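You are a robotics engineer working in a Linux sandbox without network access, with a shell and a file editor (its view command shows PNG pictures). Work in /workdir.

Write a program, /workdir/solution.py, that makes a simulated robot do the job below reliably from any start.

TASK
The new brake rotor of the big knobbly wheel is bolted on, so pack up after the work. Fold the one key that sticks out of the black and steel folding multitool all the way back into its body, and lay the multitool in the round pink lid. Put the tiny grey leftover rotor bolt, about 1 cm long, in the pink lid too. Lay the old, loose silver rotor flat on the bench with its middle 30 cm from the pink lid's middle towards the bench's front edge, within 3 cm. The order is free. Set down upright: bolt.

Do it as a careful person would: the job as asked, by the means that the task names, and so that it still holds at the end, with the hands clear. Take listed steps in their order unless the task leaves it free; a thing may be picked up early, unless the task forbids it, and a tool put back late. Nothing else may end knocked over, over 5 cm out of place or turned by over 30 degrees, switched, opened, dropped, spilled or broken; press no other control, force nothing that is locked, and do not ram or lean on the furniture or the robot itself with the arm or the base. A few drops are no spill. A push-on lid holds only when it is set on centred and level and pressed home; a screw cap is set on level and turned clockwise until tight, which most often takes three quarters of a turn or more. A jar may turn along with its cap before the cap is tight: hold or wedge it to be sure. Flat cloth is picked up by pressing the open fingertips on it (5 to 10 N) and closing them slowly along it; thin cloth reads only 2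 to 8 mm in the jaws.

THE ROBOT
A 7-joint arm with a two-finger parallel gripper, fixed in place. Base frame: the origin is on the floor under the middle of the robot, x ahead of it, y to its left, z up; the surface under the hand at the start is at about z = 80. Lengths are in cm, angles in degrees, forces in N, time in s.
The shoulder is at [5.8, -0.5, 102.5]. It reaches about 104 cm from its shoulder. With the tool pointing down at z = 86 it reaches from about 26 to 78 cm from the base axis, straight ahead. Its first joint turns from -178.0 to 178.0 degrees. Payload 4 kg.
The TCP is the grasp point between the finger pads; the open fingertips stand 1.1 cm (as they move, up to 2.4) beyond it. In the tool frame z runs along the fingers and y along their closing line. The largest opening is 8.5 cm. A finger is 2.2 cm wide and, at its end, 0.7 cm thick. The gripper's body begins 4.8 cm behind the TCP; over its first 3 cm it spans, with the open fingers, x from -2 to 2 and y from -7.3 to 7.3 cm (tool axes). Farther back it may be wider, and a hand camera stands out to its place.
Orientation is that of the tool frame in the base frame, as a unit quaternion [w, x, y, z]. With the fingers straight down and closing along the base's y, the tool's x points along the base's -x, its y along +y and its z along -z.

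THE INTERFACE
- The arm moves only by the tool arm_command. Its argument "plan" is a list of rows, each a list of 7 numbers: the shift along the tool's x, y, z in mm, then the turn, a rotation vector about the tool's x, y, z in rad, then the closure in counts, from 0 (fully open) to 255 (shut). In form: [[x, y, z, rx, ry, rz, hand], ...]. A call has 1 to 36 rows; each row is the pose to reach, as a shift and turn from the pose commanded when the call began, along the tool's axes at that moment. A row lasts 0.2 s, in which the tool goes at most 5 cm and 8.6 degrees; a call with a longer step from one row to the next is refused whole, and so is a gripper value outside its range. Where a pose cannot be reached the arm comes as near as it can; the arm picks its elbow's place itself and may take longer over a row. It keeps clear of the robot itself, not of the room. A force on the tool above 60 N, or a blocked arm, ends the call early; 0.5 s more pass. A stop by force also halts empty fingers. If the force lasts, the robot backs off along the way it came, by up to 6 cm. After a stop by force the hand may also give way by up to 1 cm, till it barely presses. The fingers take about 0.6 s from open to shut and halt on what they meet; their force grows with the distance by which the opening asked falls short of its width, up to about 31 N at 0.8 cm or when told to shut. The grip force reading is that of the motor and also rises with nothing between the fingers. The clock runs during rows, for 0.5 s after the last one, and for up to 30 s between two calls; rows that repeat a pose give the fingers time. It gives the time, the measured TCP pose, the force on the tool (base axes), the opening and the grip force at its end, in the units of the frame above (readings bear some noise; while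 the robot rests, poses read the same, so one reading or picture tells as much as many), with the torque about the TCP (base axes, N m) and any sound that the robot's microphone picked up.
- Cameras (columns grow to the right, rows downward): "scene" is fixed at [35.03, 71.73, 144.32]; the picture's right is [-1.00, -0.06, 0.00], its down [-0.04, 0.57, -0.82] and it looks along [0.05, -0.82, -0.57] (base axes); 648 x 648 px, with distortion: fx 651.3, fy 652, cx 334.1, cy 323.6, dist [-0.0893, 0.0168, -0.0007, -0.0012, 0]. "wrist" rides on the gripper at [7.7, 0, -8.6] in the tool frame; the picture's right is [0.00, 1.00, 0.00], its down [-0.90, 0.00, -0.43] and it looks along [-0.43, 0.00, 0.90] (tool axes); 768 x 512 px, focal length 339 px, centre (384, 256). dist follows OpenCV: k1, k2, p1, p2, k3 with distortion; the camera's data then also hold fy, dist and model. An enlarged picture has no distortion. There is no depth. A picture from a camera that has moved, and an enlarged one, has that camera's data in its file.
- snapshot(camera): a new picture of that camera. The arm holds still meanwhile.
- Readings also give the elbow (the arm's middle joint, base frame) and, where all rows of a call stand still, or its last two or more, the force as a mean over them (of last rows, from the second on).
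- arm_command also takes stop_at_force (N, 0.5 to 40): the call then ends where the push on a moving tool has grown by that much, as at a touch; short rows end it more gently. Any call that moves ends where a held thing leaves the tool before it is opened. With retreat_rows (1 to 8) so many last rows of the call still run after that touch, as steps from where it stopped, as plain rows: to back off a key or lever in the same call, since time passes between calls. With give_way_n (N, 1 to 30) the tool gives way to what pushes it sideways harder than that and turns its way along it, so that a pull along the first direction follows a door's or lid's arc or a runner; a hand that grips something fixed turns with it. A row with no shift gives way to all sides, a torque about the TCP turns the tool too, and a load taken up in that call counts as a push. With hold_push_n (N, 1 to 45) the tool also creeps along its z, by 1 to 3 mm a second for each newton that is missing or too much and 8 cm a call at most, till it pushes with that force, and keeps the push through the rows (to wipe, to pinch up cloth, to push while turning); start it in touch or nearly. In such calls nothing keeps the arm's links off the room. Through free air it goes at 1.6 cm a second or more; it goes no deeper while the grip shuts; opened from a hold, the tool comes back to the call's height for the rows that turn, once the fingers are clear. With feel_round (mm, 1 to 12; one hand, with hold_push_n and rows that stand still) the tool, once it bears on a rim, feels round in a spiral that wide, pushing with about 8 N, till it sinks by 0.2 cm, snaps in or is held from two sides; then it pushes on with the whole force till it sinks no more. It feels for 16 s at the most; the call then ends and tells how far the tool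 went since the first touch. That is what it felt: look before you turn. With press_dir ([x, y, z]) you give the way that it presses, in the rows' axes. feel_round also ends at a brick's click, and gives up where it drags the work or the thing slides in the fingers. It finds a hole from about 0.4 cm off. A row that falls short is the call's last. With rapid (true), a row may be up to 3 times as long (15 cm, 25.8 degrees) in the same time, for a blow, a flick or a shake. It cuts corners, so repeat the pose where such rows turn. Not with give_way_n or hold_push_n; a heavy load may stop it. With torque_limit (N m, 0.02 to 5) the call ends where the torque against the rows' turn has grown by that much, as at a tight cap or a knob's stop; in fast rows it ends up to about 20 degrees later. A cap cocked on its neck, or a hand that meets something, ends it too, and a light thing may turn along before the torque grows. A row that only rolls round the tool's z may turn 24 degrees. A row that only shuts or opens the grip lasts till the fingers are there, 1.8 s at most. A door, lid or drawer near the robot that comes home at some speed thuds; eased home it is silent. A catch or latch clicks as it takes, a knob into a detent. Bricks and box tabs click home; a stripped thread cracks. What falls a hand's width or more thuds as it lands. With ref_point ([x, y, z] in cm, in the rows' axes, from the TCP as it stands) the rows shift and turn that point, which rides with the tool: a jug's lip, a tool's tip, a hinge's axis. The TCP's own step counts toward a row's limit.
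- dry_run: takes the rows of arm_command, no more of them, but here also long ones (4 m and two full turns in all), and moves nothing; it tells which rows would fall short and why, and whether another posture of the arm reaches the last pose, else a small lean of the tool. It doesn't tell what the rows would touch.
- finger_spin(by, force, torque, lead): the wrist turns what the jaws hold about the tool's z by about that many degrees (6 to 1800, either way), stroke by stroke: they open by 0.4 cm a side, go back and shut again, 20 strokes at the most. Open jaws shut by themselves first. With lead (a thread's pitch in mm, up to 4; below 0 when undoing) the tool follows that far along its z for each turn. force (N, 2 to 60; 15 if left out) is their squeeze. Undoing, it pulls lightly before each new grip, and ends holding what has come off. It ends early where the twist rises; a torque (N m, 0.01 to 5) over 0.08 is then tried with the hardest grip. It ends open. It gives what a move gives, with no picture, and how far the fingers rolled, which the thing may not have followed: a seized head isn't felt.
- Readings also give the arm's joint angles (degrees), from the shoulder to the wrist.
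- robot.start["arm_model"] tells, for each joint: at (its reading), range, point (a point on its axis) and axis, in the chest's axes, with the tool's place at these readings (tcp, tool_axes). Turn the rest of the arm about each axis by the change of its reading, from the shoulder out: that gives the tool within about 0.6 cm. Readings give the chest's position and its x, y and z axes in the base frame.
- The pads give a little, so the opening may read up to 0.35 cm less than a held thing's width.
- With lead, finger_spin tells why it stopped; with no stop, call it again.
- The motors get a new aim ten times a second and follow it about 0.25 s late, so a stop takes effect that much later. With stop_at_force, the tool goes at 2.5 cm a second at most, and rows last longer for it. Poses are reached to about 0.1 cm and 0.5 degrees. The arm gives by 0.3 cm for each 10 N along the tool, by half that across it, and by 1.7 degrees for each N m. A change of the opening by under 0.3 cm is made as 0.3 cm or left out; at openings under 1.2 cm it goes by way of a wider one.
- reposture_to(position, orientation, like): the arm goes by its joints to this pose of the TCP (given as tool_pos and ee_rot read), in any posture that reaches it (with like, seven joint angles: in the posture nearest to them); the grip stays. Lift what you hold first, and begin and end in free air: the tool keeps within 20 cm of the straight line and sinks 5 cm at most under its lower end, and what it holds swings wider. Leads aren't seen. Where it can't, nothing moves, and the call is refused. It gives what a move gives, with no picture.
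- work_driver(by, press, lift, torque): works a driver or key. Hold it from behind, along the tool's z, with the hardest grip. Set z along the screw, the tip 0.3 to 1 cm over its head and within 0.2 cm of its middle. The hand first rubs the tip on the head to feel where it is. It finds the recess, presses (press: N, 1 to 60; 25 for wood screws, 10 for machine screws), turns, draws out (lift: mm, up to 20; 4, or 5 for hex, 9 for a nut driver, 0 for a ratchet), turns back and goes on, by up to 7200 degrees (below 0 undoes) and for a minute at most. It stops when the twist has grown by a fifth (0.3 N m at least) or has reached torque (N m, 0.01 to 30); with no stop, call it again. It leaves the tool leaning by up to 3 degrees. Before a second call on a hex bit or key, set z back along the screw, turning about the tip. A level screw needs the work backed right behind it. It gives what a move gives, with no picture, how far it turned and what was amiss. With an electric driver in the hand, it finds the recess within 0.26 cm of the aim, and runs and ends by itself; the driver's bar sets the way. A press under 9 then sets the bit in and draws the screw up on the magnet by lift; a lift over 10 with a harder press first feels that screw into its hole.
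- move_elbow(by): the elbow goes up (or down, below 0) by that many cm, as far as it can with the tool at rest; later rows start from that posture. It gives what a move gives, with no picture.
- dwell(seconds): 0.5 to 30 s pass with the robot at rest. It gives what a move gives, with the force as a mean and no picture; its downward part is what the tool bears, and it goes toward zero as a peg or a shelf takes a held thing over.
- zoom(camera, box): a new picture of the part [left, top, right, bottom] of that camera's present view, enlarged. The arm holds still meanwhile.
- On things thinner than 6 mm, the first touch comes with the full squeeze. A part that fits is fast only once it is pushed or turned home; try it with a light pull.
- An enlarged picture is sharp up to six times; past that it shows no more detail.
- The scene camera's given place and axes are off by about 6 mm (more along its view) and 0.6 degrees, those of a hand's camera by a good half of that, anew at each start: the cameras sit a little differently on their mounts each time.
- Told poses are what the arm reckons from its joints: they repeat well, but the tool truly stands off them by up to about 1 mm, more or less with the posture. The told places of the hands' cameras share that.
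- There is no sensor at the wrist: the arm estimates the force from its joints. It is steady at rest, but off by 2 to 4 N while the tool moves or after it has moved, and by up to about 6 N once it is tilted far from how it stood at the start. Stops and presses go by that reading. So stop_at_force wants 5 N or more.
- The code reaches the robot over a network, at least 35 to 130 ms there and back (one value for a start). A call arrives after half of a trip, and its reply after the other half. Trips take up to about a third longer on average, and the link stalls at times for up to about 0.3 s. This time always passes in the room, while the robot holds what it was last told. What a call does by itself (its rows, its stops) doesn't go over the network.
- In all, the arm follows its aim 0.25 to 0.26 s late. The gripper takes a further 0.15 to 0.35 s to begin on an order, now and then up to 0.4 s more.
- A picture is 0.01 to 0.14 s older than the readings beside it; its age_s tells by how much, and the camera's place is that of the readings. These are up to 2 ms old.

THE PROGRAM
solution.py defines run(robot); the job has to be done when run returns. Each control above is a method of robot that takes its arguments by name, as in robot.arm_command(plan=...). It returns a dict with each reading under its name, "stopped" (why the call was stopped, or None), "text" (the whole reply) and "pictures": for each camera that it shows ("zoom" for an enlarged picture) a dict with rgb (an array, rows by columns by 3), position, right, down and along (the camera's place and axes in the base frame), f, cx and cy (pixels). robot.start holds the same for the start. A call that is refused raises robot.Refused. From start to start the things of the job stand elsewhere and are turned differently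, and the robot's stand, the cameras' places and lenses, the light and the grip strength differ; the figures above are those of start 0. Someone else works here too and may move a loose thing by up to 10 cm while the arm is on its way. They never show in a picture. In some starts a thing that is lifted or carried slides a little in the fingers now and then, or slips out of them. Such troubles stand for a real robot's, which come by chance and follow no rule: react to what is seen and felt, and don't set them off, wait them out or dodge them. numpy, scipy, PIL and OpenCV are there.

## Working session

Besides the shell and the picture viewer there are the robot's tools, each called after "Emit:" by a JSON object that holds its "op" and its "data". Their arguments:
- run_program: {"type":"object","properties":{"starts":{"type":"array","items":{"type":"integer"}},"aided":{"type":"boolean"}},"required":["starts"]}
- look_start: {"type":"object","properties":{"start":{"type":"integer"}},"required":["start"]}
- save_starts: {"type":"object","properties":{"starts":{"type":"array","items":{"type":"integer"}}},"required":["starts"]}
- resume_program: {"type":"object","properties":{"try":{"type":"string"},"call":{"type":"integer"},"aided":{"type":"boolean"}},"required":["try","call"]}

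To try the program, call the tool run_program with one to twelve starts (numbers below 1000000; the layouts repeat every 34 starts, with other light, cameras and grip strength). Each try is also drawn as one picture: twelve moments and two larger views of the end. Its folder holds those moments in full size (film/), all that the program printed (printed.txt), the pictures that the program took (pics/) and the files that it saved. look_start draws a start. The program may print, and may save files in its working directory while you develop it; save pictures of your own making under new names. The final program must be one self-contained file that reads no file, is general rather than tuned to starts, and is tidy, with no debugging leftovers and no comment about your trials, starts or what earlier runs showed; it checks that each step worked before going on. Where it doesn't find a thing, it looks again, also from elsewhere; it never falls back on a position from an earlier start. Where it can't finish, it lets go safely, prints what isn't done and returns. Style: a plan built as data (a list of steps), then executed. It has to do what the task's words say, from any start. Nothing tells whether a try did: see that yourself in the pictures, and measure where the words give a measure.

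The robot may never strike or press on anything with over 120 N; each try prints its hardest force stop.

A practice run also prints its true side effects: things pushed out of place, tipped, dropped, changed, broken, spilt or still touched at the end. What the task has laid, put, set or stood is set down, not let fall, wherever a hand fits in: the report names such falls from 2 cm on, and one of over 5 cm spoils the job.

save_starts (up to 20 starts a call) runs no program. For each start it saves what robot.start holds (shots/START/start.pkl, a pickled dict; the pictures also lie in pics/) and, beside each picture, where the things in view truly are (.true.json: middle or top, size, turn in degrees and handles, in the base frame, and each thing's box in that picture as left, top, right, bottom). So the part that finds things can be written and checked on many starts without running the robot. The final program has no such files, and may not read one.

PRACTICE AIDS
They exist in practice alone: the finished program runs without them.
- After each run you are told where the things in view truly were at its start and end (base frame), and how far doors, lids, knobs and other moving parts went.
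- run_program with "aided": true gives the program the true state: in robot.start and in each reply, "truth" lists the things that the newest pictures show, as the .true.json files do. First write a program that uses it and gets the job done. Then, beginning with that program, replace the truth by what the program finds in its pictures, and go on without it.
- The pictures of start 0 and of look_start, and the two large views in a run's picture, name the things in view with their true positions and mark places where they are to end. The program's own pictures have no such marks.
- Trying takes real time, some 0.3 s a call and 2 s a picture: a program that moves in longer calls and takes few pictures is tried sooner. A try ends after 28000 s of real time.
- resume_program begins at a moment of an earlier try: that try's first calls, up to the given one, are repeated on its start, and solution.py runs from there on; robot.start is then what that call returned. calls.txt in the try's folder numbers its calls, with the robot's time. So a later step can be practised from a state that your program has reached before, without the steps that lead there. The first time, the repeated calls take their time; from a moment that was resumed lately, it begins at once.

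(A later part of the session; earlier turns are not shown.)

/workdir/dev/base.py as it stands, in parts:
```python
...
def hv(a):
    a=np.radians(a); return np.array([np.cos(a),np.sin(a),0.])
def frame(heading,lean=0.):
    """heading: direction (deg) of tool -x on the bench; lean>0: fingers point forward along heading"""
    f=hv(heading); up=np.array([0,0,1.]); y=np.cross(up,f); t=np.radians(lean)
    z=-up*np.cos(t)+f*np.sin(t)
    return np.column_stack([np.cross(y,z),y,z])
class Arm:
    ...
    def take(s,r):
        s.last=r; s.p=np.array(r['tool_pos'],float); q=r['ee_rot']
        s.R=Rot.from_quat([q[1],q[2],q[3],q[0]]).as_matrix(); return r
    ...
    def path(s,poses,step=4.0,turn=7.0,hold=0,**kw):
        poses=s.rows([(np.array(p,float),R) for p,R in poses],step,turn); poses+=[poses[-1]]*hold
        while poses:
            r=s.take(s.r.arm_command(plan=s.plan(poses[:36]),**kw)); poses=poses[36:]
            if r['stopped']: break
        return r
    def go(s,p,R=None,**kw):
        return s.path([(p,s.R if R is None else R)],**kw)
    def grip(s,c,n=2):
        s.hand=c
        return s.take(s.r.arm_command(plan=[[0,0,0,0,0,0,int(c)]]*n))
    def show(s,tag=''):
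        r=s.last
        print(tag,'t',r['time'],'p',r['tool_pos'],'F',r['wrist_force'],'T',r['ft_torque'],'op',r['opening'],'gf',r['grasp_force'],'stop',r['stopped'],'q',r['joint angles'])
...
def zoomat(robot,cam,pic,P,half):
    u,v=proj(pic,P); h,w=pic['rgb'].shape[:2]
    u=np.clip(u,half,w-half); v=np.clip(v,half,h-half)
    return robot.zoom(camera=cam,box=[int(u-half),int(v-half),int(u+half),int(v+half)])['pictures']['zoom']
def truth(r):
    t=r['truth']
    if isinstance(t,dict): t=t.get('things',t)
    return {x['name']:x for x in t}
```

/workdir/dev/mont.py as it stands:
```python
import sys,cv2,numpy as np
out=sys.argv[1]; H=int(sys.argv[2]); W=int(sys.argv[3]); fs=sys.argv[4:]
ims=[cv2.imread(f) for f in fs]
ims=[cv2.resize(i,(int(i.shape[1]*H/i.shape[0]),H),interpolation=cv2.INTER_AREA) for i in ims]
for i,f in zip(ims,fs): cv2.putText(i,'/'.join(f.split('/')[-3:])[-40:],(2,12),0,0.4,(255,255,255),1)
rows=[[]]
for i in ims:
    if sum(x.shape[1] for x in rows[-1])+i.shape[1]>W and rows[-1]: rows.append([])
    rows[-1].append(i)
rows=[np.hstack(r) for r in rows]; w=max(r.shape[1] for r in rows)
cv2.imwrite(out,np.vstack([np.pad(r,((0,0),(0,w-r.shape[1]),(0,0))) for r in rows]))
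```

View /tmp/a.png

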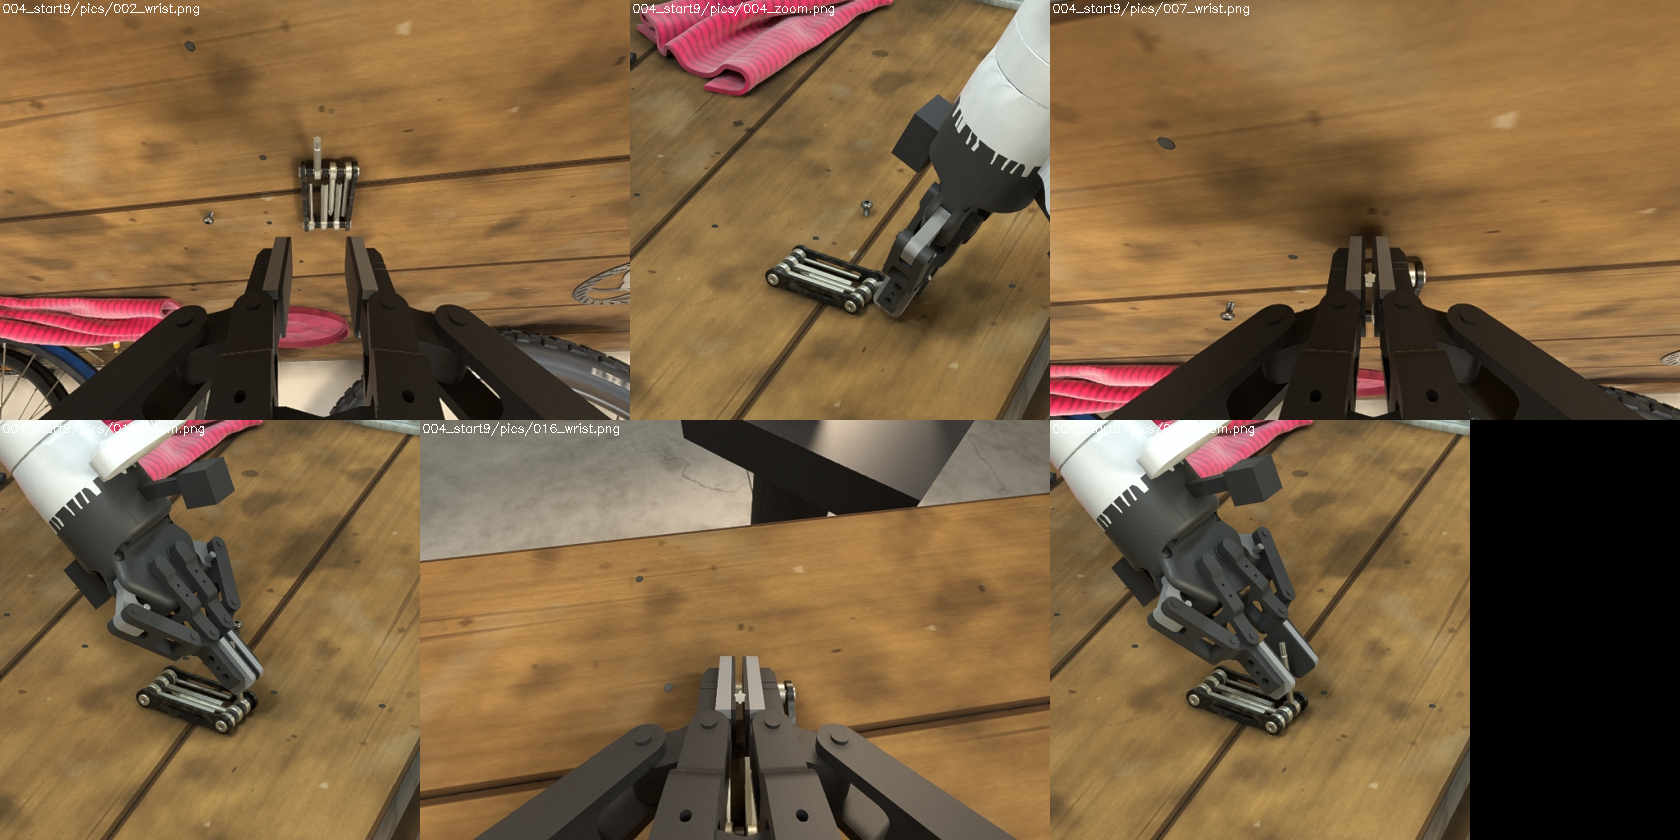

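```bash
cd /workdir && cat >> dev/base.py <<'E'
def cnt(w): return int(np.clip(round((8.5-w)/8.5*255),0,255))
def ext(w): return 1.1+(np.sqrt(5.71**2-(w/2-0.49)**2)-4.3)*1.3/1.41
UP=np.array([0,0,1.])
def st(a,tag,names=('folding multitool','star key')):
    T=truth(a.last); r=a.last
    print(tag,'p',r['tool_pos'],'F',r['wrist_force'],'op',r['opening'],'gf',r['grasp_force'],r['stopped'] or '','|',*[(T[n].get('now') if 'now' in T[n] else (T[n]['centre'],T[n]['yaw'],T[n]['tilt'])) for n in names if n in T], r['text'][r['text'].find('sound'):][:60] if 'sound' in r['text'] else '')
E
cat > dev/e3.py <<'E'
def run(robot):
    a=Arm(robot); T=truth(robot.start); sc=robot.start['pictures']['scene']
    b=np.array(T['spare bolt']['centre']); lid=np.array(T['pink lid']['top']); ro=np.array(T['slotted brake rotor']['centre'])
    B=('spare bolt',)
    # touch heights
    spot=np.array([45,30,80.])
    for w in (0,2.5,6.3,8.5):
        a.hand=cnt(w); a.go(spot+[0,0,ext(w)+3],frame(20)); a.grip(cnt(w)); a.go(spot+[0,0,ext(w)+0.5])
        a.go(spot+[0,0,ext(w)-0.8],step=0.05,stop_at_force=5); st(a,'touch %.1f ext %.2f'%(w,ext(w)),()); r=a.take(robot.dwell(seconds=0.5)); st(a,'  dwell',())
        if w==0: print(a.last['text'])
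        a.go(a.p+[0,0,3])
    H=20; L=25; R=frame(H,L)
    tip=b.copy(); tip[2]=80.95
    tcp=tip-R[:,2]*(2.4-0.45)-R[:,0]*0.25
    a.hand=cnt(2.4)
    a.go(tcp+[0,0,6],R); robot.snapshot(camera='wrist'); a.go(tcp+[0,0,1.5]); a.go(tcp,step=0.5); st(a,'at',B)
    w=robot.snapshot(camera='wrist')['pictures']['wrist']; zoomat(robot,'wrist',w,b,60)
    a.take(robot.arm_command(plan=[[0,0,0,0,0,0,int(c)] for c in np.linspace(cnt(2.2),255,8)]+[[0,0,0,0,0,0,255]])); a.hand=255; st(a,'grip',B)
    zoomat(robot,'wrist',w,b,60); zoomat(robot,'scene',sc,b,54)
    a.go(a.p+[0,0,3],step=1); st(a,'lift',B)
    goal=lid+[0,0,0]; goal[:2]+=[-2,-4]; d=goal-[b[0],b[1],80]
    a.go(tcp+d+[0,0,3],R); st(a,'over',B); a.show()
    robot.snapshot(camera='wrist')
    a.go(tcp+d+[0,0,0.4],step=1); st(a,'near',B)
    a.go(tcp+d+[0,0,-0.5],step=0.03,stop_at_force=5); st(a,'touch',B)
    a.take(robot.dwell(seconds=0.5)); st(a,'dwell',B)
    a.go(a.p+[0,0,0.1],step=0.05); st(a,'ease',B)
    a.take(robot.arm_command(plan=[[0,0,0,0,0,0,int(c)] for c in np.linspace(230,cnt(2.4),8)])); a.hand=cnt(2.4); st(a,'open',B)
    w=robot.snapshot(camera='wrist')['pictures']['wrist']; zoomat(robot,'wrist',w,goal,60)
    a.go(a.p+[0,0,5],step=1); st(a,'up',B)
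    # rotor
    B=('slotted brake rotor',)
    a.go([50,40,95],frame(20)); a.hand=cnt(7.6)
    rad=np.degrees(np.arctan2(ro[1],ro[0]-5.8)); H=rad-90
    c=ro-hv(rad)*4.65
    a.go([c[0],c[1],90],frame(H)); st(a,'above',B); a.show()
    robot.snapshot(camera='wrist')
    a.go([c[0],c[1],80+ext(7.6)+0.5]); a.go([c[0],c[1],80+ext(7.6)-0.5],step=0.05,stop_at_force=5); st(a,'touch',B)
    robot.snapshot(camera='wrist')
    a.go(a.p+[0,0,0.1+ext(6.6)-ext(7.6)]); a.grip(cnt(6.7)); st(a,'pre',B)
    a.go(a.p+[0,0,0.08]); a.grip(cnt(5.3)); st(a,'grip',B)
    robot.snapshot(camera='wrist')
    a.go(a.p+[0,0,2],step=0.5); st(a,'lift',B)
    robot.snapshot(camera='wrist'); zoomat(robot,'scene',sc,ro,70)
    goal=lid-30*hv(45); goal[2]=80.1
    a.go(a.p+goal-ro,step=3); st(a,'carry',B)
    robot.snapshot(camera='wrist')
    a.go(a.p+[0,0,-2.5],step=0.1,stop_at_force=5); st(a,'down',B)
    a.grip(cnt(7.3)); st(a,'open',B); a.go(a.p+[0,0,10]); st(a,'up',B)
E
cat dev/base.py dev/e3.py > solution.py
```

```text
(no output)
```

Emit:
{"op": "run_program", "data": {"starts": [9], "aided": true}}

```text
start 9: the program ran to its end; ended at 92 s after 63 calls; force stops 0; side effects: none; picture: runs/005_start9/film.png
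truly, at the start (base frame, cm): star key middle [44.2, 18.3, 81.4], turned to 152.0 degrees (shut 0.0, open 180.0); folding multitool middle [47.2, 21.6, 80.7], turned -143.0 degrees; pink lid top [77.3, 38.1, 80.2], turned -45.0 degrees; spare bolt middle [55.2, 14.9, 80.5], turned -25.0 degrees; slotted brake rotor middle [35.3, 63.7, 80.1], turned -45.0 degrees; front bench boards top [31.8, 38.9, 80.0], turned -45.0 degrees; four millimetre key middle [47.9, 23.2, 80.7], turned to -0.0 degrees (shut 0.0, open 180.0); five millimetre key middle [48.3, 22.1, 80.7], turned to -0.0 degrees (shut 0.0, open 180.0); thinnest hex key middle [49.7, 21.8, 80.7], turned to -0.0 degrees (shut 0.0, open 180.0); cross-head key middle [45.6, 20.7, 80.7], turned to -0.0 degrees (shut 0.0, open 180.0); three millimetre key middle [44.8, 21.5, 80.7], turned to -0.0 degrees (shut 0.0, open 180.0); pink tub lid middle [77.3, 38.1, 80.6], turned -45.0 degrees
truly, at the end (base frame, cm): star key middle [44.2, 18.3, 81.4], turned to 152.0 degrees (shut 0.0, open 180.0); folding multitool middle [47.2, 21.6, 80.7], turned -143.0 degrees; pink lid top [77.3, 38.1, 80.2], turned -45.0 degrees; spare bolt middle [75.3, 34.2, 80.7], turned -25.0 degrees; slotted brake rotor middle [35.4, 63.9, 80.1], turned -45.0 degrees; front bench boards top [31.8, 38.9, 80.0], turned -45.0 degrees; thinnest hex key middle [49.7, 21.8, 80.7], turned to -0.0 degrees (shut 0.0, open 180.0); five millimetre key middle [48.3, 22.1, 80.7], turned to -0.0 degrees (shut 0.0, open 180.0); cross-head key middle [45.6, 20.7, 80.7], turned to -0.0 degrees (shut 0.0, open 180.0); four millimetre key middle [47.9, 23.2, 80.7], turned to -0.0 degrees (shut 0.0, open 180.0); three millimetre key middle [44.8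, 21.5, 80.7], turned to -0.0 degrees (shut 0.0, open 180.0); pink tub lid middle [77.3, 38.1, 80.6], turned -45.0 degrees; pink rag middle [89.4, 9.0, 81.4], its own corners [[79.1, 19.8, 80.3], [95.0, 0.5, 80.3], [98.2, -2.4, 80.6], [92.8, 21.7, 80.5]], 38% lying open; combination pliers middle [89.6, 32.1, 80.5], turned -128.0 degrees; pliers handle middle [90.7, 30.6, 80.5], turned to 0.0 degrees (shut 0.0, open 32.0)
truly, parts that move: star key turns from 0 (shut) to 180 (open) degrees: 152 at the start, 152 to 152 on the way, 152 at the end; four millimetre key turns from 0 (shut) to 180 (open) degrees: -0 at the start, -0 to -0 on the way, -0 at the end; five millimetre key turns from 0 (shut) to 180 (open) degrees: -0 at the start, -0 to -0 on the way, -0 at the end; thinnest hex key turns from 0 (shut) to 180 (open) degrees: -0 at the start, -0 to -0 on the way, -0 at the end; cross-head key turns from 0 (shut) to 180 (open) degrees: -0 at the start, -0 to -0 on the way, -0 at the end; three millimetre key turns from 0 (shut) to 180 (open) degrees: -0 at the start, -0 to -0 on the way, -0 at the end; pliers handle turns from 0 (shut) to 32 (open) degrees: 0 at the start, 0 to 0 on the way, 0 at the end; inner race turns from 0 (shut) to 360 (open) degrees: 0 at the start, 0 to 0 on the way, 0 at the end
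1, -0.3] op 8.47 gf 0.1  | 
at p [54.67, 14.67, 82.84] F [1.0, -0.2, 0.4] op 2.4 gf 0.0  | ([55.2, 14.9, 80.5], -25.0, 0) 
grip p [54.67, 14.67, 82.83] F [0.9, -0.6, 0.1] op 0.92 gf 16.6  | ([55.2, 14.9, 80.6], -25.0, 0) 
lift p [54.62, 14.64, 85.85] F [0.3, -0.4, -0.6] op 0.92 gf 16.6  | ([55.2, 14.9, 83.6], -25.0, 0) 
over p [74.84, 33.81, 86.14] F [-0.1, -2.4, -1.0] op 0.92 gf 16.6  | ([75.5, 34.0, 83.9], -25.0, 1) 
 t 50.3 p [74.84, 33.81, 86.14] F [-0.1, -2.4, -1.0] T [0.35, -0.15, 0.02] op 0.92 gf 16.6 stop None q [16.8, 58.3, -26.6, 56.7, 35.8, 46.4, 153.1]
near p [74.73, 33.95, 83.33] F [-0.4, -1.2, -0.9] op 0.92 gf 16.3  | ([75.3, 34.2, 81.1], -25.0, 1) 
touch p [74.72, 33.96, 82.99] F [-1.1, -1.3, 3.0] op 0.92 gf 16.3  | ([75.3, 34.2, 80.7], -25.0, 0) 
dwell p [74.72, 33.96, 82.99] F [-1.1, -1.3, 3.0] op 0.92 gf 16.6  | ([75.3, 34.2, 80.7], -25.0, 0) 
ease p [74.73, 33.96, 82.99] F [-1.1, -1.3, 2.9] op 0.92 gf 16.6  | ([75.3, 34.2, 80.7], -25.0, 0) 
open p [74.75, 33.94, 82.97] F [0.6, 0.2, -1.8] op 2.24 gf 0.1  | ([75.3, 34.2, 80.7], -25.0, 0) 
up p [74.72, 33.9, 87.72] F [1.6, 0.5, -1.3] op 2.24 gf 0.0  | ([75.3, 34.2, 80.7], -25.0, 0) 
above p [33.24, 59.53, 90.11] F [-0.9, 0.1, 0.2] op 7.59 gf 0.1  | ([35.3, 63.7, 80.1], -45.0, 0) 
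 t 68.9 p [33.24, 59.53, 90.11] F [-0.9, 0.1, 0.2] T [-0.06, -0.24, -0.09] op 7.59 gf 0.1 stop None q [58.2, 57.0, -21.5, 44.0, 17.8, 81.4, 81.9]
touch p [33.3, 59.49, 81.45] F [-1.4, -1.1, 1.4] op 7.59 gf 0.6 stopped in row 17: the force on the tool changed by as much as was asked; the commanded pose now lies on the row's line, as far along as the tool got | ([35.3, 63.7, 80.1], -45.0, 0) 
pre p [33.35, 59.53, 81.83] F [-1.5, -1.1, 1.2] op 6.71 gf 0.4  | ([35.3, 63.7, 80.1], -45.0, 0) 
grip p [33.38, 59.62, 82.23] F [-0.1, -0.1, 3.1] op 5.32 gf 0.5  | ([35.4, 63.9, 80.1], -45.0, 0) 
lift p [33.32, 59.52, 83.92] F [-0.8, -0.7, -0.8] op 5.32 gf 0.0  | ([35.4, 63.9, 80.1], -45.0, 0) 
carry p [54.09, 12.66, 83.88] F [-1.2, 0.0, -0.4] op 5.32 gf 0.1  | ([35.4, 63.9, 80.1], -45.0, 0) 
down p [54.0, 12.68, 82.07] F [-3.0, -1.2, 0.4] op 5.32 gf 0.1 stopped in row 22: the force on the tool changed by as much as was asked; the commanded pose now lies on the row's line, as far along as the tool got | ([35.4, 63.9, 80.1], -45.0, 0) 
open p [53.99, 12.68, 82.07] F [-2.7, -1.1, -0.2] op 7.33 gf 0.0  | ([35.4, 63.9, 80.1], -45.0, 0) 
up p [54.03, 12.69, 92.1] F [-1.3, 0.3, -0.4] op 7.33 gf 0.0  | ([35.4, 63.9, 80.1], -45.0, 0)
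```

```bash
cd /workdir && head -22 runs/005_start9/printed.txt | cut -c1-200; python3 dev/mont.py /tmp/a.png 360 1700 $(ls runs/005_start9/pics/*.png | tail -n +3)
```

```text
touch 0.0 ext 2.38 p [44.98, 30.01, 82.4] F [-2.8, -0.2, 0.7] op 0.0 gf 29.9 stopped in row 16: the force on the tool changed by as much as was asked; the commanded pose now lies on the row's line, as
  dwell p [45.0, 30.03, 82.4] F [-2.7, 0.1, 0.2] op 0.0 gf 29.7  | 
time: 8.2
tool_pos: [45.0, 30.03, 82.4]
ee_rot: [-0.001, -0.171, 0.985, 0.002]
wrist_force: [-2.7, 0.1, 0.2]
mean force: [-2.66, -0.01, 0.32]
ft_torque: [-0.08, -0.31, -0.04]
opening: 0.0
grasp_force: 29.7
joint angles: [19.4, 43.1, -29.2, 93.9, 25.6, 49.8, 140.9]
elbow: [33.1, 8.9, 133.4]
chest position: [0.01, -0.0, 102.49]
chest axes: [[1.0, 0.0, 0.0], [0.0, 1.0, 0.0], [0.0, 0.0, 1.0]]
touch 2.5 ext 2.35 p [45.06, 30.01, 82.41] F [-2.6, -0.7, 0.7] op 2.49 gf 0.0 stopped in row 11: the force on the tool changed by as much as was asked; the commanded pose now lies on the row's line, a
  dwell p [45.06, 30.02, 82.4] F [-2.5, -0.6, 0.6] op 2.49 gf 0.1  | 
touch 6.3 ext 1.79 p [44.98, 30.01, 81.82] F [0.1, -2.5, -0.1] op 6.27 gf 0.0 stopped in row 14: the force on the tool changed by as much as was asked; the commanded pose now lies on the row's line, a
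  dwell p [44.99, 30.03, 81.82] F [0.1, -2.3, -0.4] op 6.27 gf 0.0  | 
touch 8.5 ext 1.10 p [45.03, 29.96, 81.1] F [-0.8, -0.2, 0.3] op 8.51 gf 0.1 stopped in row 18: the force on the tool changed by as much as was asked; the commanded pose now lies on the row's line, as
  dwell p [45.04, 29.98, 81.1] F [-0.8, -0.1, -0.3] op 8.47 gf 0.1  | 
at p [54.67, 14.67, 82.84] F [1.0, -0.2, 0.4] op 2.4 gf 0.0  | ([55.2, 14.9, 80.5], -25.0, 0) 
grip p [54.67, 14.67, 82.83] F [0.9, -0.6, 0.1] op 0.92 gf 16.6  | ([55.2, 14.9, 80.6], -25.0, 0) 
```

View /tmp/a.png

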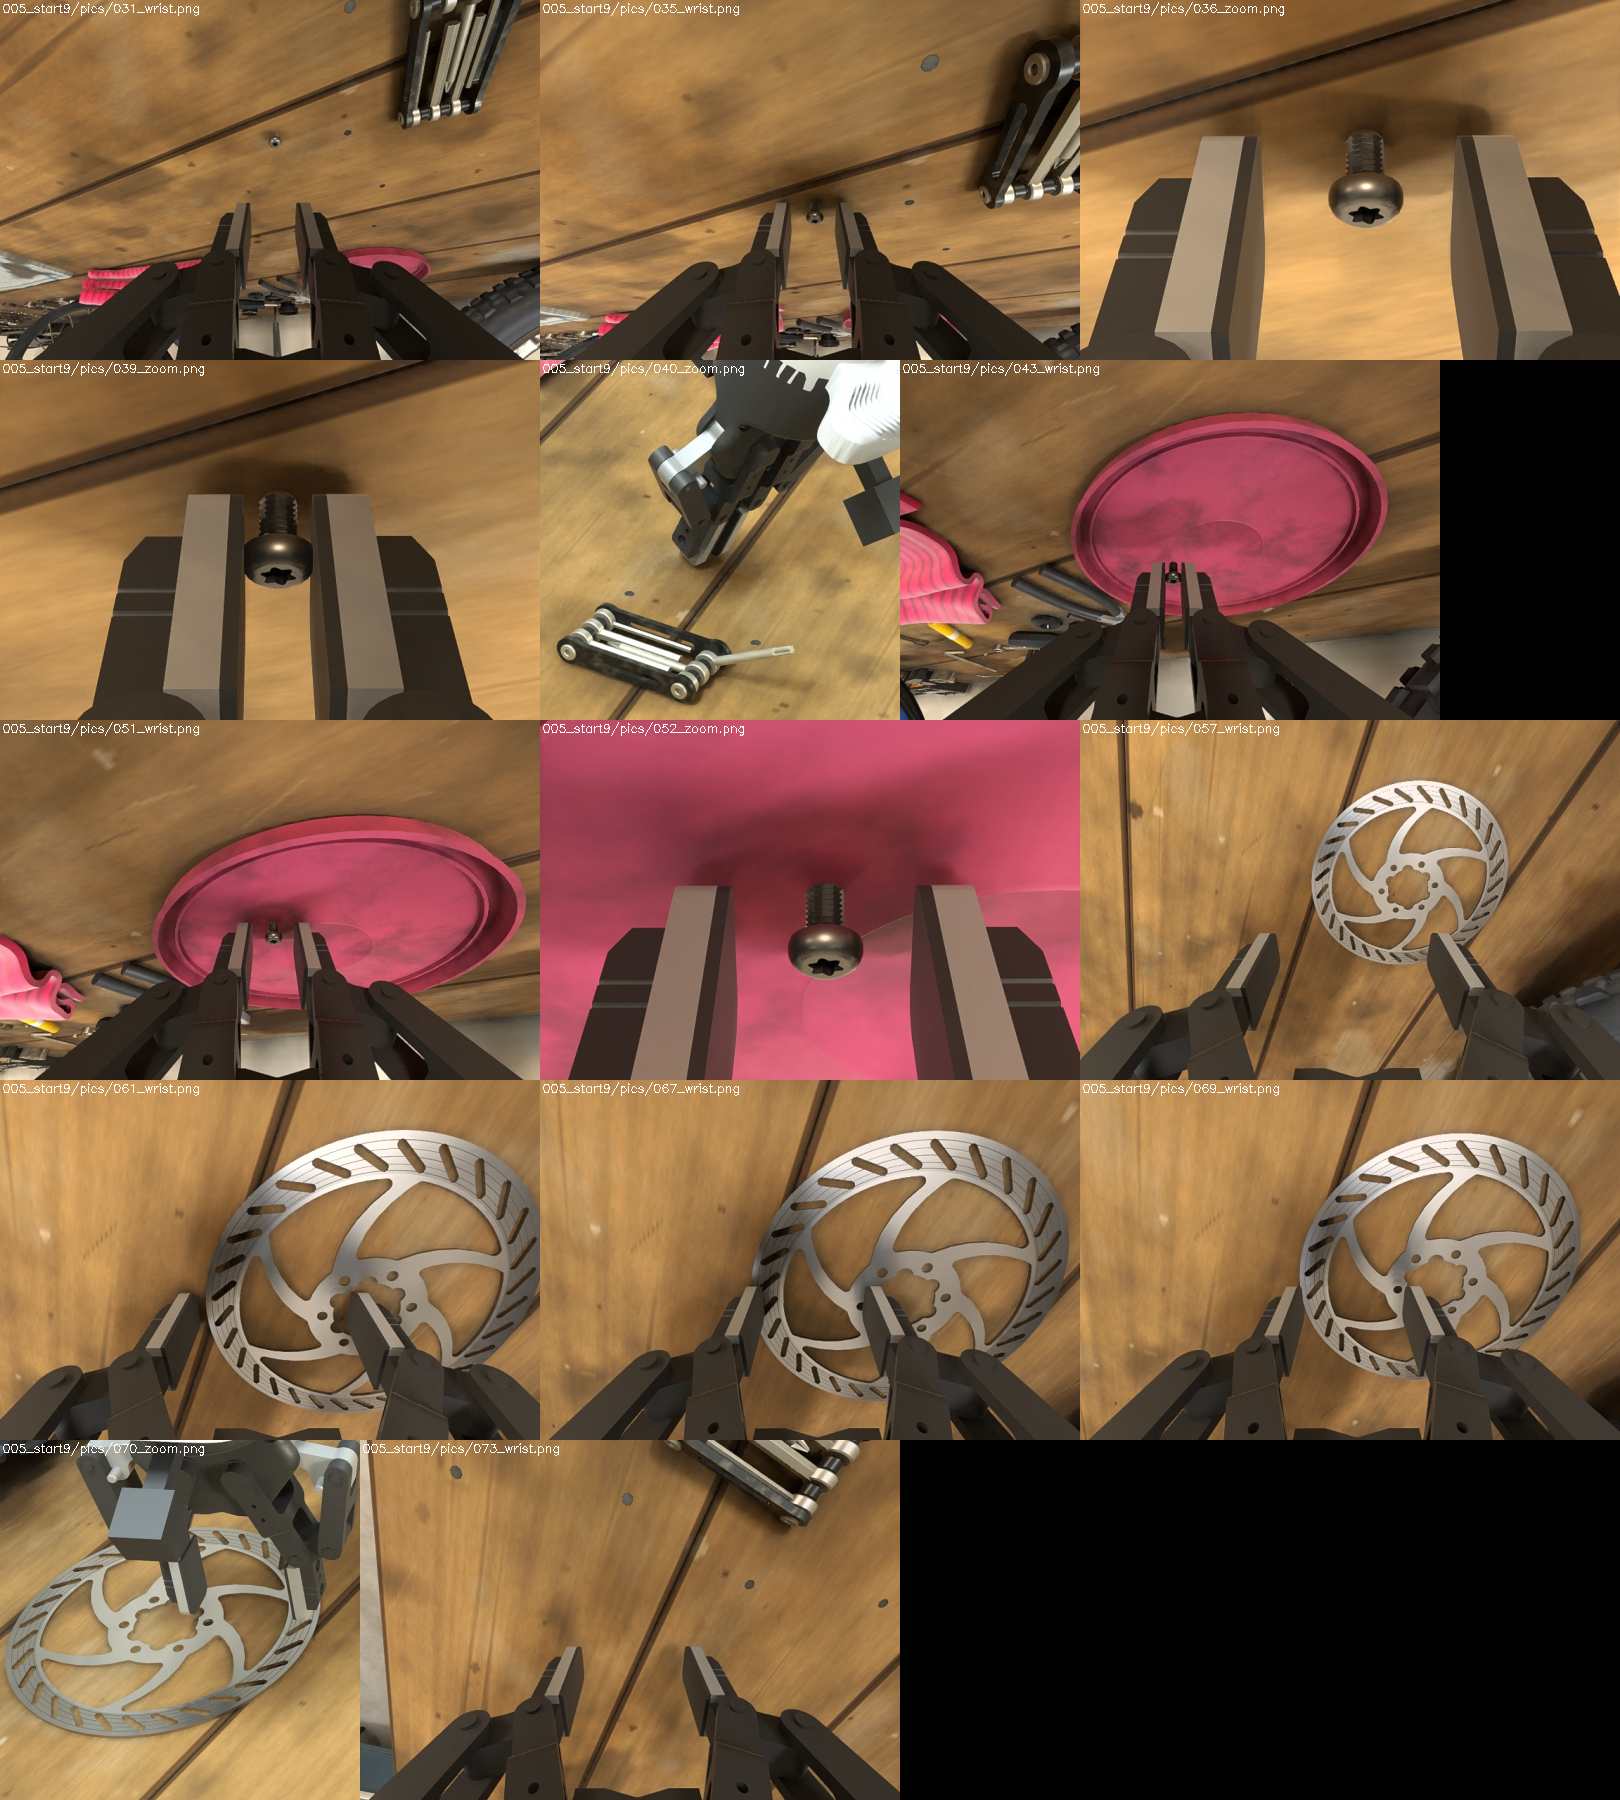

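```bash
cd /workdir && sed -i "s/r\['stopped'\] or ''/(r['stopped'] or '')[:40]/" dev/base.py && cat > dev/e4.py <<'E'
def run(robot):
    a=Arm(robot); T=truth(robot.start); sc=robot.start['pictures']['scene']
    b=np.array(T['spare bolt']['centre']); lid=np.array(T['pink lid']['top']); ro=np.array(T['slotted brake rotor']['centre'])
    m=np.array(T['folding multitool']['centre']); yaw=T['folding multitool']['yaw']; piv=np.array(T['star key']['pivot'])
    e1=hv(yaw); H=yaw+180; e2=np.cross(UP,e1)
    k=lambda th: -np.cos(np.radians(th))*e1+np.sin(np.radians(th))*UP
    a.hand=cnt(2.0)
    for th0,L0,rot in ((152,25,50),(103,25,50)):
        R0=frame(H,L0); p=piv+3.9*k(th0)-R0[:,2]*(2.4-1.0)
        a.go(p-3*R0[:,2],R0); a.go(p,step=1.5); a.grip(255); st(a,'grip')
        poses=[]
        for ang in np.linspace(5,rot,10):
            Q=Rot.from_rotvec(-e2*np.radians(ang)).as_matrix(); poses.append((piv+[0,0,0.2]+Q@(p-piv),Q@R0))
        a.path(poses); st(a,'rot')
        a.grip(cnt(2.0)); a.go(a.p+[0,0,3]); st(a,'up')
    zoomat(robot,'scene',sc,m+[0,0,2],54)
    R=frame(H,0); a.go(piv+4.8*k(56)+[0,0,4.5],R); a.grip(255)
    for th in (56,45,35,25,15,8):
        a.go(piv+4.8*k(th)+[0,0,2.4+0.2]+e1*0.7*(1-th/56)-e2*0.2*(1-th/56),step=0.4); st(a,'push%d'%th)
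    a.go(a.p+[0,0,-1.2],step=0.05,stop_at_force=8); st(a,'home')
    zoomat(robot,'scene',sc,m+[0,0,2],54)
    a.go(a.p+[0,0,4]); st(a,'up')
    w=robot.snapshot(camera='wrist')['pictures']['wrist']; zoomat(robot,'wrist',w,m,100)
    zoomat(robot,'scene',sc,m+[0,0,2],54)
    # to lid
    R=frame(H,25); a.hand=cnt(5.5); g=m.copy(); g[2]=80.75; tcp=g-R[:,2]*(2.25-0.25)-R[:,0]*(-0.2)
    low=tcp+R[:,2]*2.25+R[:,0]*1.1; tcp[2]+=80.15-low[2]
    a.go(tcp+[0,0,4],R); a.go(tcp,step=1); a.grip(cnt(2.6)); st(a,'grip')
    robot.snapshot(camera='wrist')
    a.go(tcp+[0,0,3],step=1); st(a,'lift')
    goal=lid+[-1,2.5,0]; d=goal-[m[0],m[1],80]
    a.go(tcp+d+[0,0,3]); st(a,'over'); a.show(); robot.snapshot(camera='wrist')
    a.go(tcp+d+[0,0,0.4]); a.go(tcp+d+[0,0,-0.6],step=0.05,stop_at_force=5); st(a,'down')
    a.grip(cnt(5.0)); a.go(a.p+[0,0,6]); st(a,'up'); robot.snapshot(camera='wrist')
    # rotor
    B=('slotted brake rotor',)
    a.go([50,40,95],frame(20)); a.hand=cnt(7.6)
    rad=np.degrees(np.arctan2(ro[1],ro[0]-5.8)); H=rad-90
    c=ro-hv(rad)*4.65
    a.go([c[0],c[1],90],frame(H)); st(a,'above',B); a.show()
    a.go([c[0],c[1],80+ext(7.6)+0.5]); a.go([c[0],c[1],80+ext(7.6)-0.5],step=0.05,stop_at_force=5); st(a,'touch',B)
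    a.take(robot.arm_command(plan=[[0,0,-1.0,0,0,0,cnt(7.2)],[0,0,-1.5,0,0,0,cnt(6.7)],[0,0,-1.5,0,0,0,cnt(5.5)],[0,0,-1.5,0,0,0,cnt(5.5)]])); a.hand=cnt(5.5); st(a,'grip',B)
    w=robot.snapshot(camera='wrist')['pictures']['wrist']; zoomat(robot,'wrist',w,[c[0],c[1],80],180)
    a.go(a.p+[0,0,2],step=0.5); st(a,'lift',B)
    zoomat(robot,'scene',sc,ro,70)
    goal=lid-30*hv(45); goal[2]=80.1
    a.go(a.p+goal-ro,step=3); st(a,'carry',B)
    robot.snapshot(camera='wrist')
    a.go(a.p+[0,0,-2.5],step=0.1,stop_at_force=5); st(a,'down',B)
    a.grip(cnt(7.3)); st(a,'open',B); a.go(a.p+[0,0,10]); st(a,'up',B)
E
cat dev/base.py dev/e4.py > solution.py
```

```text
(no output)
```

Emit:
{"op": "run_program", "data": {"starts": [9], "aided": true}}

```text
start 9: the program ran to its end; ended at 74 s after 53 calls; force stops 0; side effects: spare bolt tipped; picture: runs/006_start9/film.png
truly, at the start (base frame, cm): star key middle [44.2, 18.3, 81.4], turned to 152.0 degrees (shut 0.0, open 180.0); folding multitool middle [47.2, 21.6, 80.7], turned -143.0 degrees; pink lid top [77.3, 38.1, 80.2], turned -45.0 degrees; spare bolt middle [55.2, 14.9, 80.5], turned -25.0 degrees; slotted brake rotor middle [35.3, 63.7, 80.1], turned -45.0 degrees; front bench boards top [31.8, 38.9, 80.0], turned -45.0 degrees; four millimetre key middle [47.9, 23.2, 80.7], turned to -0.0 degrees (shut 0.0, open 180.0); five millimetre key middle [48.3, 22.1, 80.7], turned to -0.0 degrees (shut 0.0, open 180.0); thinnest hex key middle [49.7, 21.8, 80.7], turned to -0.0 degrees (shut 0.0, open 180.0); cross-head key middle [45.6, 20.7, 80.7], turned to -0.0 degrees (shut 0.0, open 180.0); three millimetre key middle [44.8, 21.5, 80.7], turned to -0.0 degrees (shut 0.0,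 open 180.0); pink tub lid middle [77.3, 38.1, 80.6], turned -45.0 degrees
truly, at the end (base frame, cm): star key middle [75.5, 39.1, 80.9], turned to -0.0 degrees (shut 0.0, open 180.0); folding multitool middle [76.3, 40.7, 80.9], turned -143.0 degrees; pink lid top [77.4, 38.1, 80.2], turned -45.0 degrees; spare bolt middle [55.0, 14.5, 80.3], turned -22.0 degrees; slotted brake rotor middle [35.3, 63.8, 80.1], turned -45.0 degrees; front bench boards top [31.8, 38.9, 80.0], turned -45.0 degrees; cross-head key middle [74.7, 39.8, 80.9], turned to -0.0 degrees (shut 0.0, open 180.0); pink tub lid middle [77.4, 38.1, 80.6], turned -45.0 degrees; pink rag middle [89.4, 9.0, 81.4], its own corners [[79.1, 19.8, 80.3], [95.0, 0.5, 80.3], [98.2, -2.4, 80.6], [92.8, 21.7, 80.5]], 38% lying open; five millimetre key middle [77.5, 41.2, 80.9], turned to -0.0 degrees (shut 0.0, open 180.0); four millimetre key middle [77.0, 42.3, 80.9], turned to -0.0 degrees (shut 0.0, open 180.0); thinnest hex key middle [78.8, 40.9, 80.9], turned to -0.0 degrees (shut 0.0, open 180.0); combination pliers middle [89.6, 32.1, 80.5], turned -128.0 degrees; pliers handle middle [90.7, 30.6, 80.5], turned to 0.0 degrees (shut 0.0, open 32.0)
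truly, parts that move: star key turns from 0 (shut) to 180 (open) degrees: 152 at the start, -0 to 152.1 on the way, -0 at the end; four millimetre key turns from 0 (shut) to 180 (open) degrees: -0 at the start, -0 to -0 on the way, -0 at the end; five millimetre key turns from 0 (shut) to 180 (open) degrees: -0 at the start, -0 to -0 on the way, -0 at the end; thinnest hex key turns from 0 (shut) to 180 (open) degrees: -0 at the start, -0 to -0 on the way, -0 at the end; cross-head key turns from 0 (shut) to 180 (open) degrees: -0 at the start, -0 to -0 on the way, -0 at the end; three millimetre key turns from 0 (shut) to 180 (open) degrees: -0 at the start, -0 to -0 on the way, -0 at the end; pliers handle turns from 0 (shut) to 32 (open) degrees: 0 at the start, 0 to 0 on the way, 0 at the end; mountain bike axle turns from 0 (shut) to 360 (open) degrees: -0 at the start, -0 to -0 on the way, -0 at the end
45 p [47.68, 21.04, 86.61] F [-2.4, -0.3, 1.0] op 0.0 gf 31.7  | ([47.2, 21.7, 80.7], -143.0, 0) 42.1 
push35 p [48.13, 21.4, 86.08] F [-0.1, -1.9, 1.7] op 0.0 gf 30.2  | ([47.2, 21.7, 80.7], -143.0, 0) 35.0 
push25 p [48.29, 21.59, 85.34] F [-1.5, -0.1, 1.8] op 0.0 gf 29.8  | ([47.1, 21.7, 80.7], -143.0, 0) 24.5 
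push15 p [48.43, 21.65, 84.55] F [0.5, 1.4, 1.1] op 0.0 gf 30.2  | ([47.1, 21.7, 80.7], -143.0, 0) 14.9 
push8 p [48.38, 21.72, 83.89] F [-1.8, 0.2, -0.3] op 0.0 gf 31.8  | ([47.1, 21.7, 80.7], -143.0, 0) 7.2 
home p [48.45, 21.76, 83.32] F [0.0, -1.0, 1.4] op 0.0 gf 32.1 stopped in row 22: the force on the tool | ([47.1, 21.7, 80.7], -143.0, 0) -0.0 
up p [48.37, 21.77, 87.33] F [0.3, -0.5, -0.5] op 0.0 gf 32.3  | ([47.1, 21.7, 80.7], -143.0, 0) -0.0 
grip p [46.39, 20.94, 82.62] F [0.4, 0.7, 1.1] op 3.87 gf 40.1  | ([47.2, 21.6, 80.7], -143.0, 0) -0.0 
lift p [46.42, 20.93, 85.69] F [-1.1, 1.2, -2.0] op 3.87 gf 40.0  | ([47.2, 21.6, 83.8], -143.0, 0) -0.0 
over p [75.41, 40.14, 85.88] F [1.0, -0.8, -3.2] op 3.87 gf 39.7  | ([76.2, 40.8, 84.0], -143.0, 0) -0.0 
 t 43.7 p [75.41, 40.14, 85.88] F [1.0, -0.8, -3.2] T [0.05, 0.06, -0.14] op 3.87 gf 39.7 stop None q [14.8, 68.6, -49.4, 43.5, 50.8, 56.5, 168.3]
down p [75.47, 40.03, 83.27] F [0.6, -0.3, -0.8] op 3.87 gf 39.5 stopped in row 9: the force on the tool  | ([76.3, 40.7, 80.9], -143.0, 0) -0.0 
up p [75.38, 40.0, 89.22] F [-0.7, 0.3, -0.6] op 4.99 gf 0.0  | ([76.3, 40.7, 80.9], -143.0, 0) -0.0 
above p [33.46, 59.52, 90.18] F [-1.3, -1.1, -1.1] op 7.59 gf 0.1  | ([35.3, 63.7, 80.1], -45.0, 0) 
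 t 54.1 p [33.46, 59.52, 90.18] F [-1.3, -1.1, -1.1] T [0.15, -0.25, -0.04] op 7.59 gf 0.1 stop None q [54.1, 59.4, -35.7, 43.2, 29.7, 83.9, 77.5]
touch p [33.35, 59.52, 81.46] F [-1.4, -0.7, -0.1] op 7.59 gf 0.0 stopped in row 16: the force on the tool | ([35.3, 63.7, 80.1], -45.0, 0) 
grip p [33.39, 59.6, 82.16] F [-0.5, -1.3, 6.6] op 5.61 gf 1.4  | ([35.3, 63.8, 80.1], -45.0, 0) 
lift p [33.37, 59.5, 83.54] F [-0.2, -0.8, -0.8] op 5.52 gf 0.1  | ([35.3, 63.8, 80.1], -45.0, 0) 
carry p [54.17, 12.58, 83.77] F [-0.5, 0.7, -1.2] op 5.52 gf 0.0  | ([35.3, 63.8, 80.1], -45.0, 0) 
down p [54.19, 12.8, 82.9] F [-1.4, 0.8, 0.6] op 5.52 gf 0.1 stopped in row 13: the force on the tool | ([35.3, 63.8, 80.1], -45.0, 0) 
open p [54.17, 12.73, 82.89] F [-1.3, 0.6, 0.0] op 7.33 gf 0.1  | ([35.3, 63.8, 80.1], -45.0, 0) 
up p [54.15, 12.67, 92.96] F [-1.5, 0.0, 0.0] op 7.33 gf 0.1  | ([35.3, 63.8, 80.1], -45.0, 0)
```

```bash
cd /workdir && head -6 runs/006_start9/printed.txt | cut -c1-200; python3 dev/mont.py /tmp/a.png 400 1650 $(ls runs/006_start9/pics/*zoom.png)
```

```text
grip p [42.07, 16.68, 83.8] F [0.1, -0.2, -0.9] op 0.44 gf 36.4  | ([47.2, 21.6, 80.7], -143.0, 0) 152.1 
rot p [44.99, 18.97, 86.01] F [-2.6, -0.3, 0.8] op 0.44 gf 36.2  | ([47.1, 21.5, 80.9], -143.0, 2) 104.1 
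up p [45.0, 18.95, 89.03] F [-2.5, 0.9, 0.4] op 2.0 gf 0.1  | ([47.1, 21.5, 80.7], -143.0, 0) 104.1 
grip p [44.0, 18.16, 85.7] F [-0.6, -0.8, 0.4] op 0.44 gf 36.1  | ([47.1, 21.5, 80.7], -143.0, 0) 104.1 
rot p [47.6, 20.99, 85.29] F [-2.4, -1.3, 2.1] op 0.44 gf 35.8  | ([47.3, 21.8, 80.8], -143.0, 2) 57.9 
up p [47.64, 20.89, 88.32] F [-2.5, 0.1, 0.6] op 2.0 gf 0.0  | ([47.3, 21.7, 80.7], -143.0, 0) 57.7 
```

View /tmp/a.png

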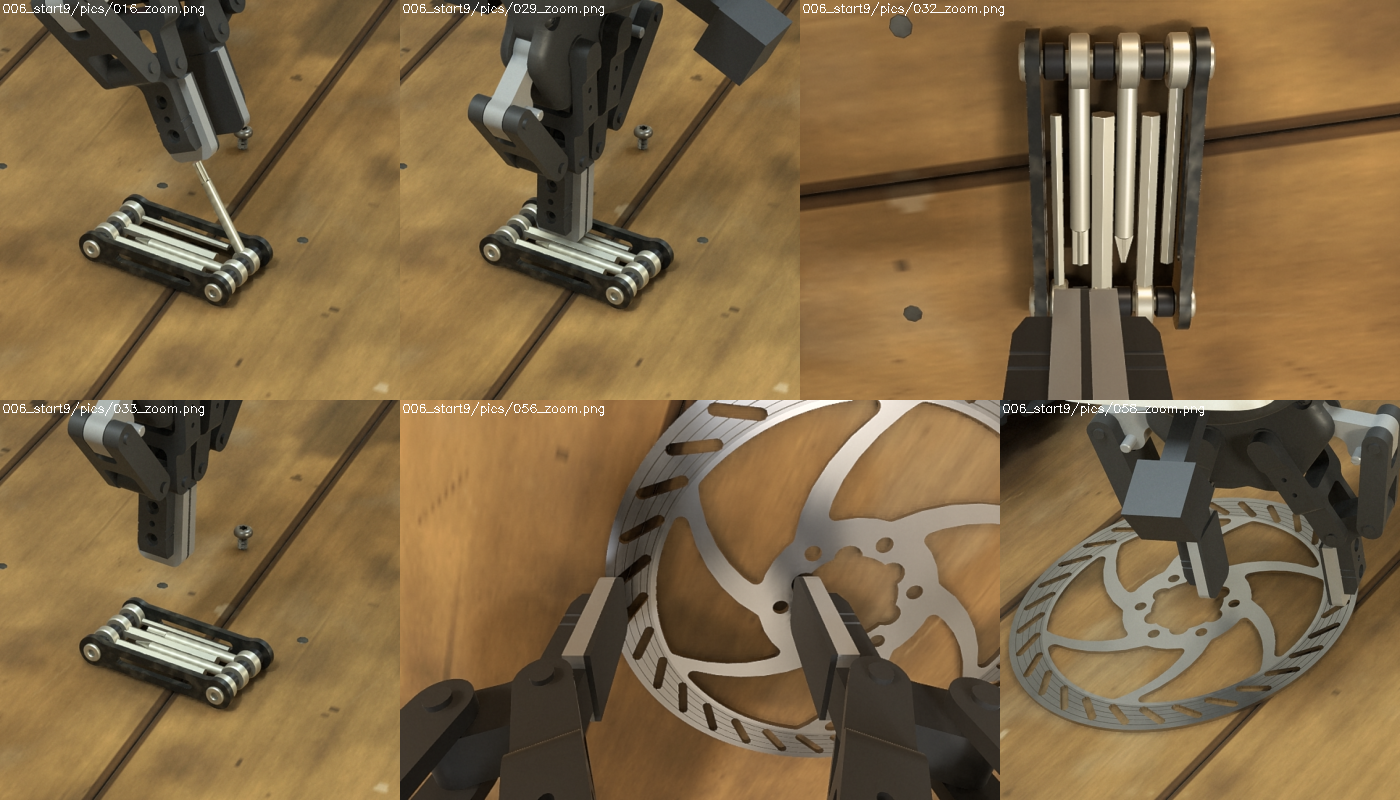

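```bash
cd /workdir && cat > dev/e5.py <<'E'
def run(robot):
    a=Arm(robot); T=truth(robot.start); sc=robot.start['pictures']['scene']
    B=('slotted brake rotor',)
    rad=66; H=rad-90
    a.go([35,50,95],frame(H))
    for name,off,w0,w1,push in (('hub',4.65,7.6,6.3,0),('hub',4.65,7.6,6.0,8),('hub',4.65,7.6,5.8,20),('rim',7.1,3.0,1.0,0),('rim',7.1,3.0,1.0,8),('rim',7.1,3.0,0.8,20)):
        ro=np.array(truth(a.last)[B[0]]['centre']); c=ro-hv(rad)*off
        a.hand=cnt(w0); a.go([c[0],c[1],84],frame(H)); a.grip(cnt(w0))
        a.go([c[0],c[1],80+ext(w0)+0.4]); a.go([c[0],c[1],80+ext(w0)-0.5],step=0.05,stop_at_force=5); st(a,f'{name} {push} touch {ext(w0):.2f}',B)
        kw={}
        if push:
            kw=dict(hold_push_n=push); a.take(robot.arm_command(plan=[[0,0,0,0,0,0,cnt(w0)]]*5,**kw)); st(a,'  press',B)
        for w in np.linspace(w0,w1,5)[1:]:
            a.hand=cnt(w); a.take(robot.arm_command(plan=[[0,0,0,0,0,0,cnt(w)]]*2,**kw)); st(a,f'  close {w:.2f}',B)
        w=robot.snapshot(camera='wrist')['pictures']['wrist']; zoomat(robot,'wrist',w,[c[0],c[1],80],150)
        a.go(a.p+[0,0,2.5],step=0.3); st(a,'  lift',B)
        zoomat(robot,'scene',sc,ro,70)
        a.go(a.p+[0,0,-3],step=0.1,stop_at_force=5); a.grip(cnt(w0)); a.go(a.p+[0,0,3])
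E
cat dev/base.py dev/e5.py > solution.py
```

```text
(no output)
```

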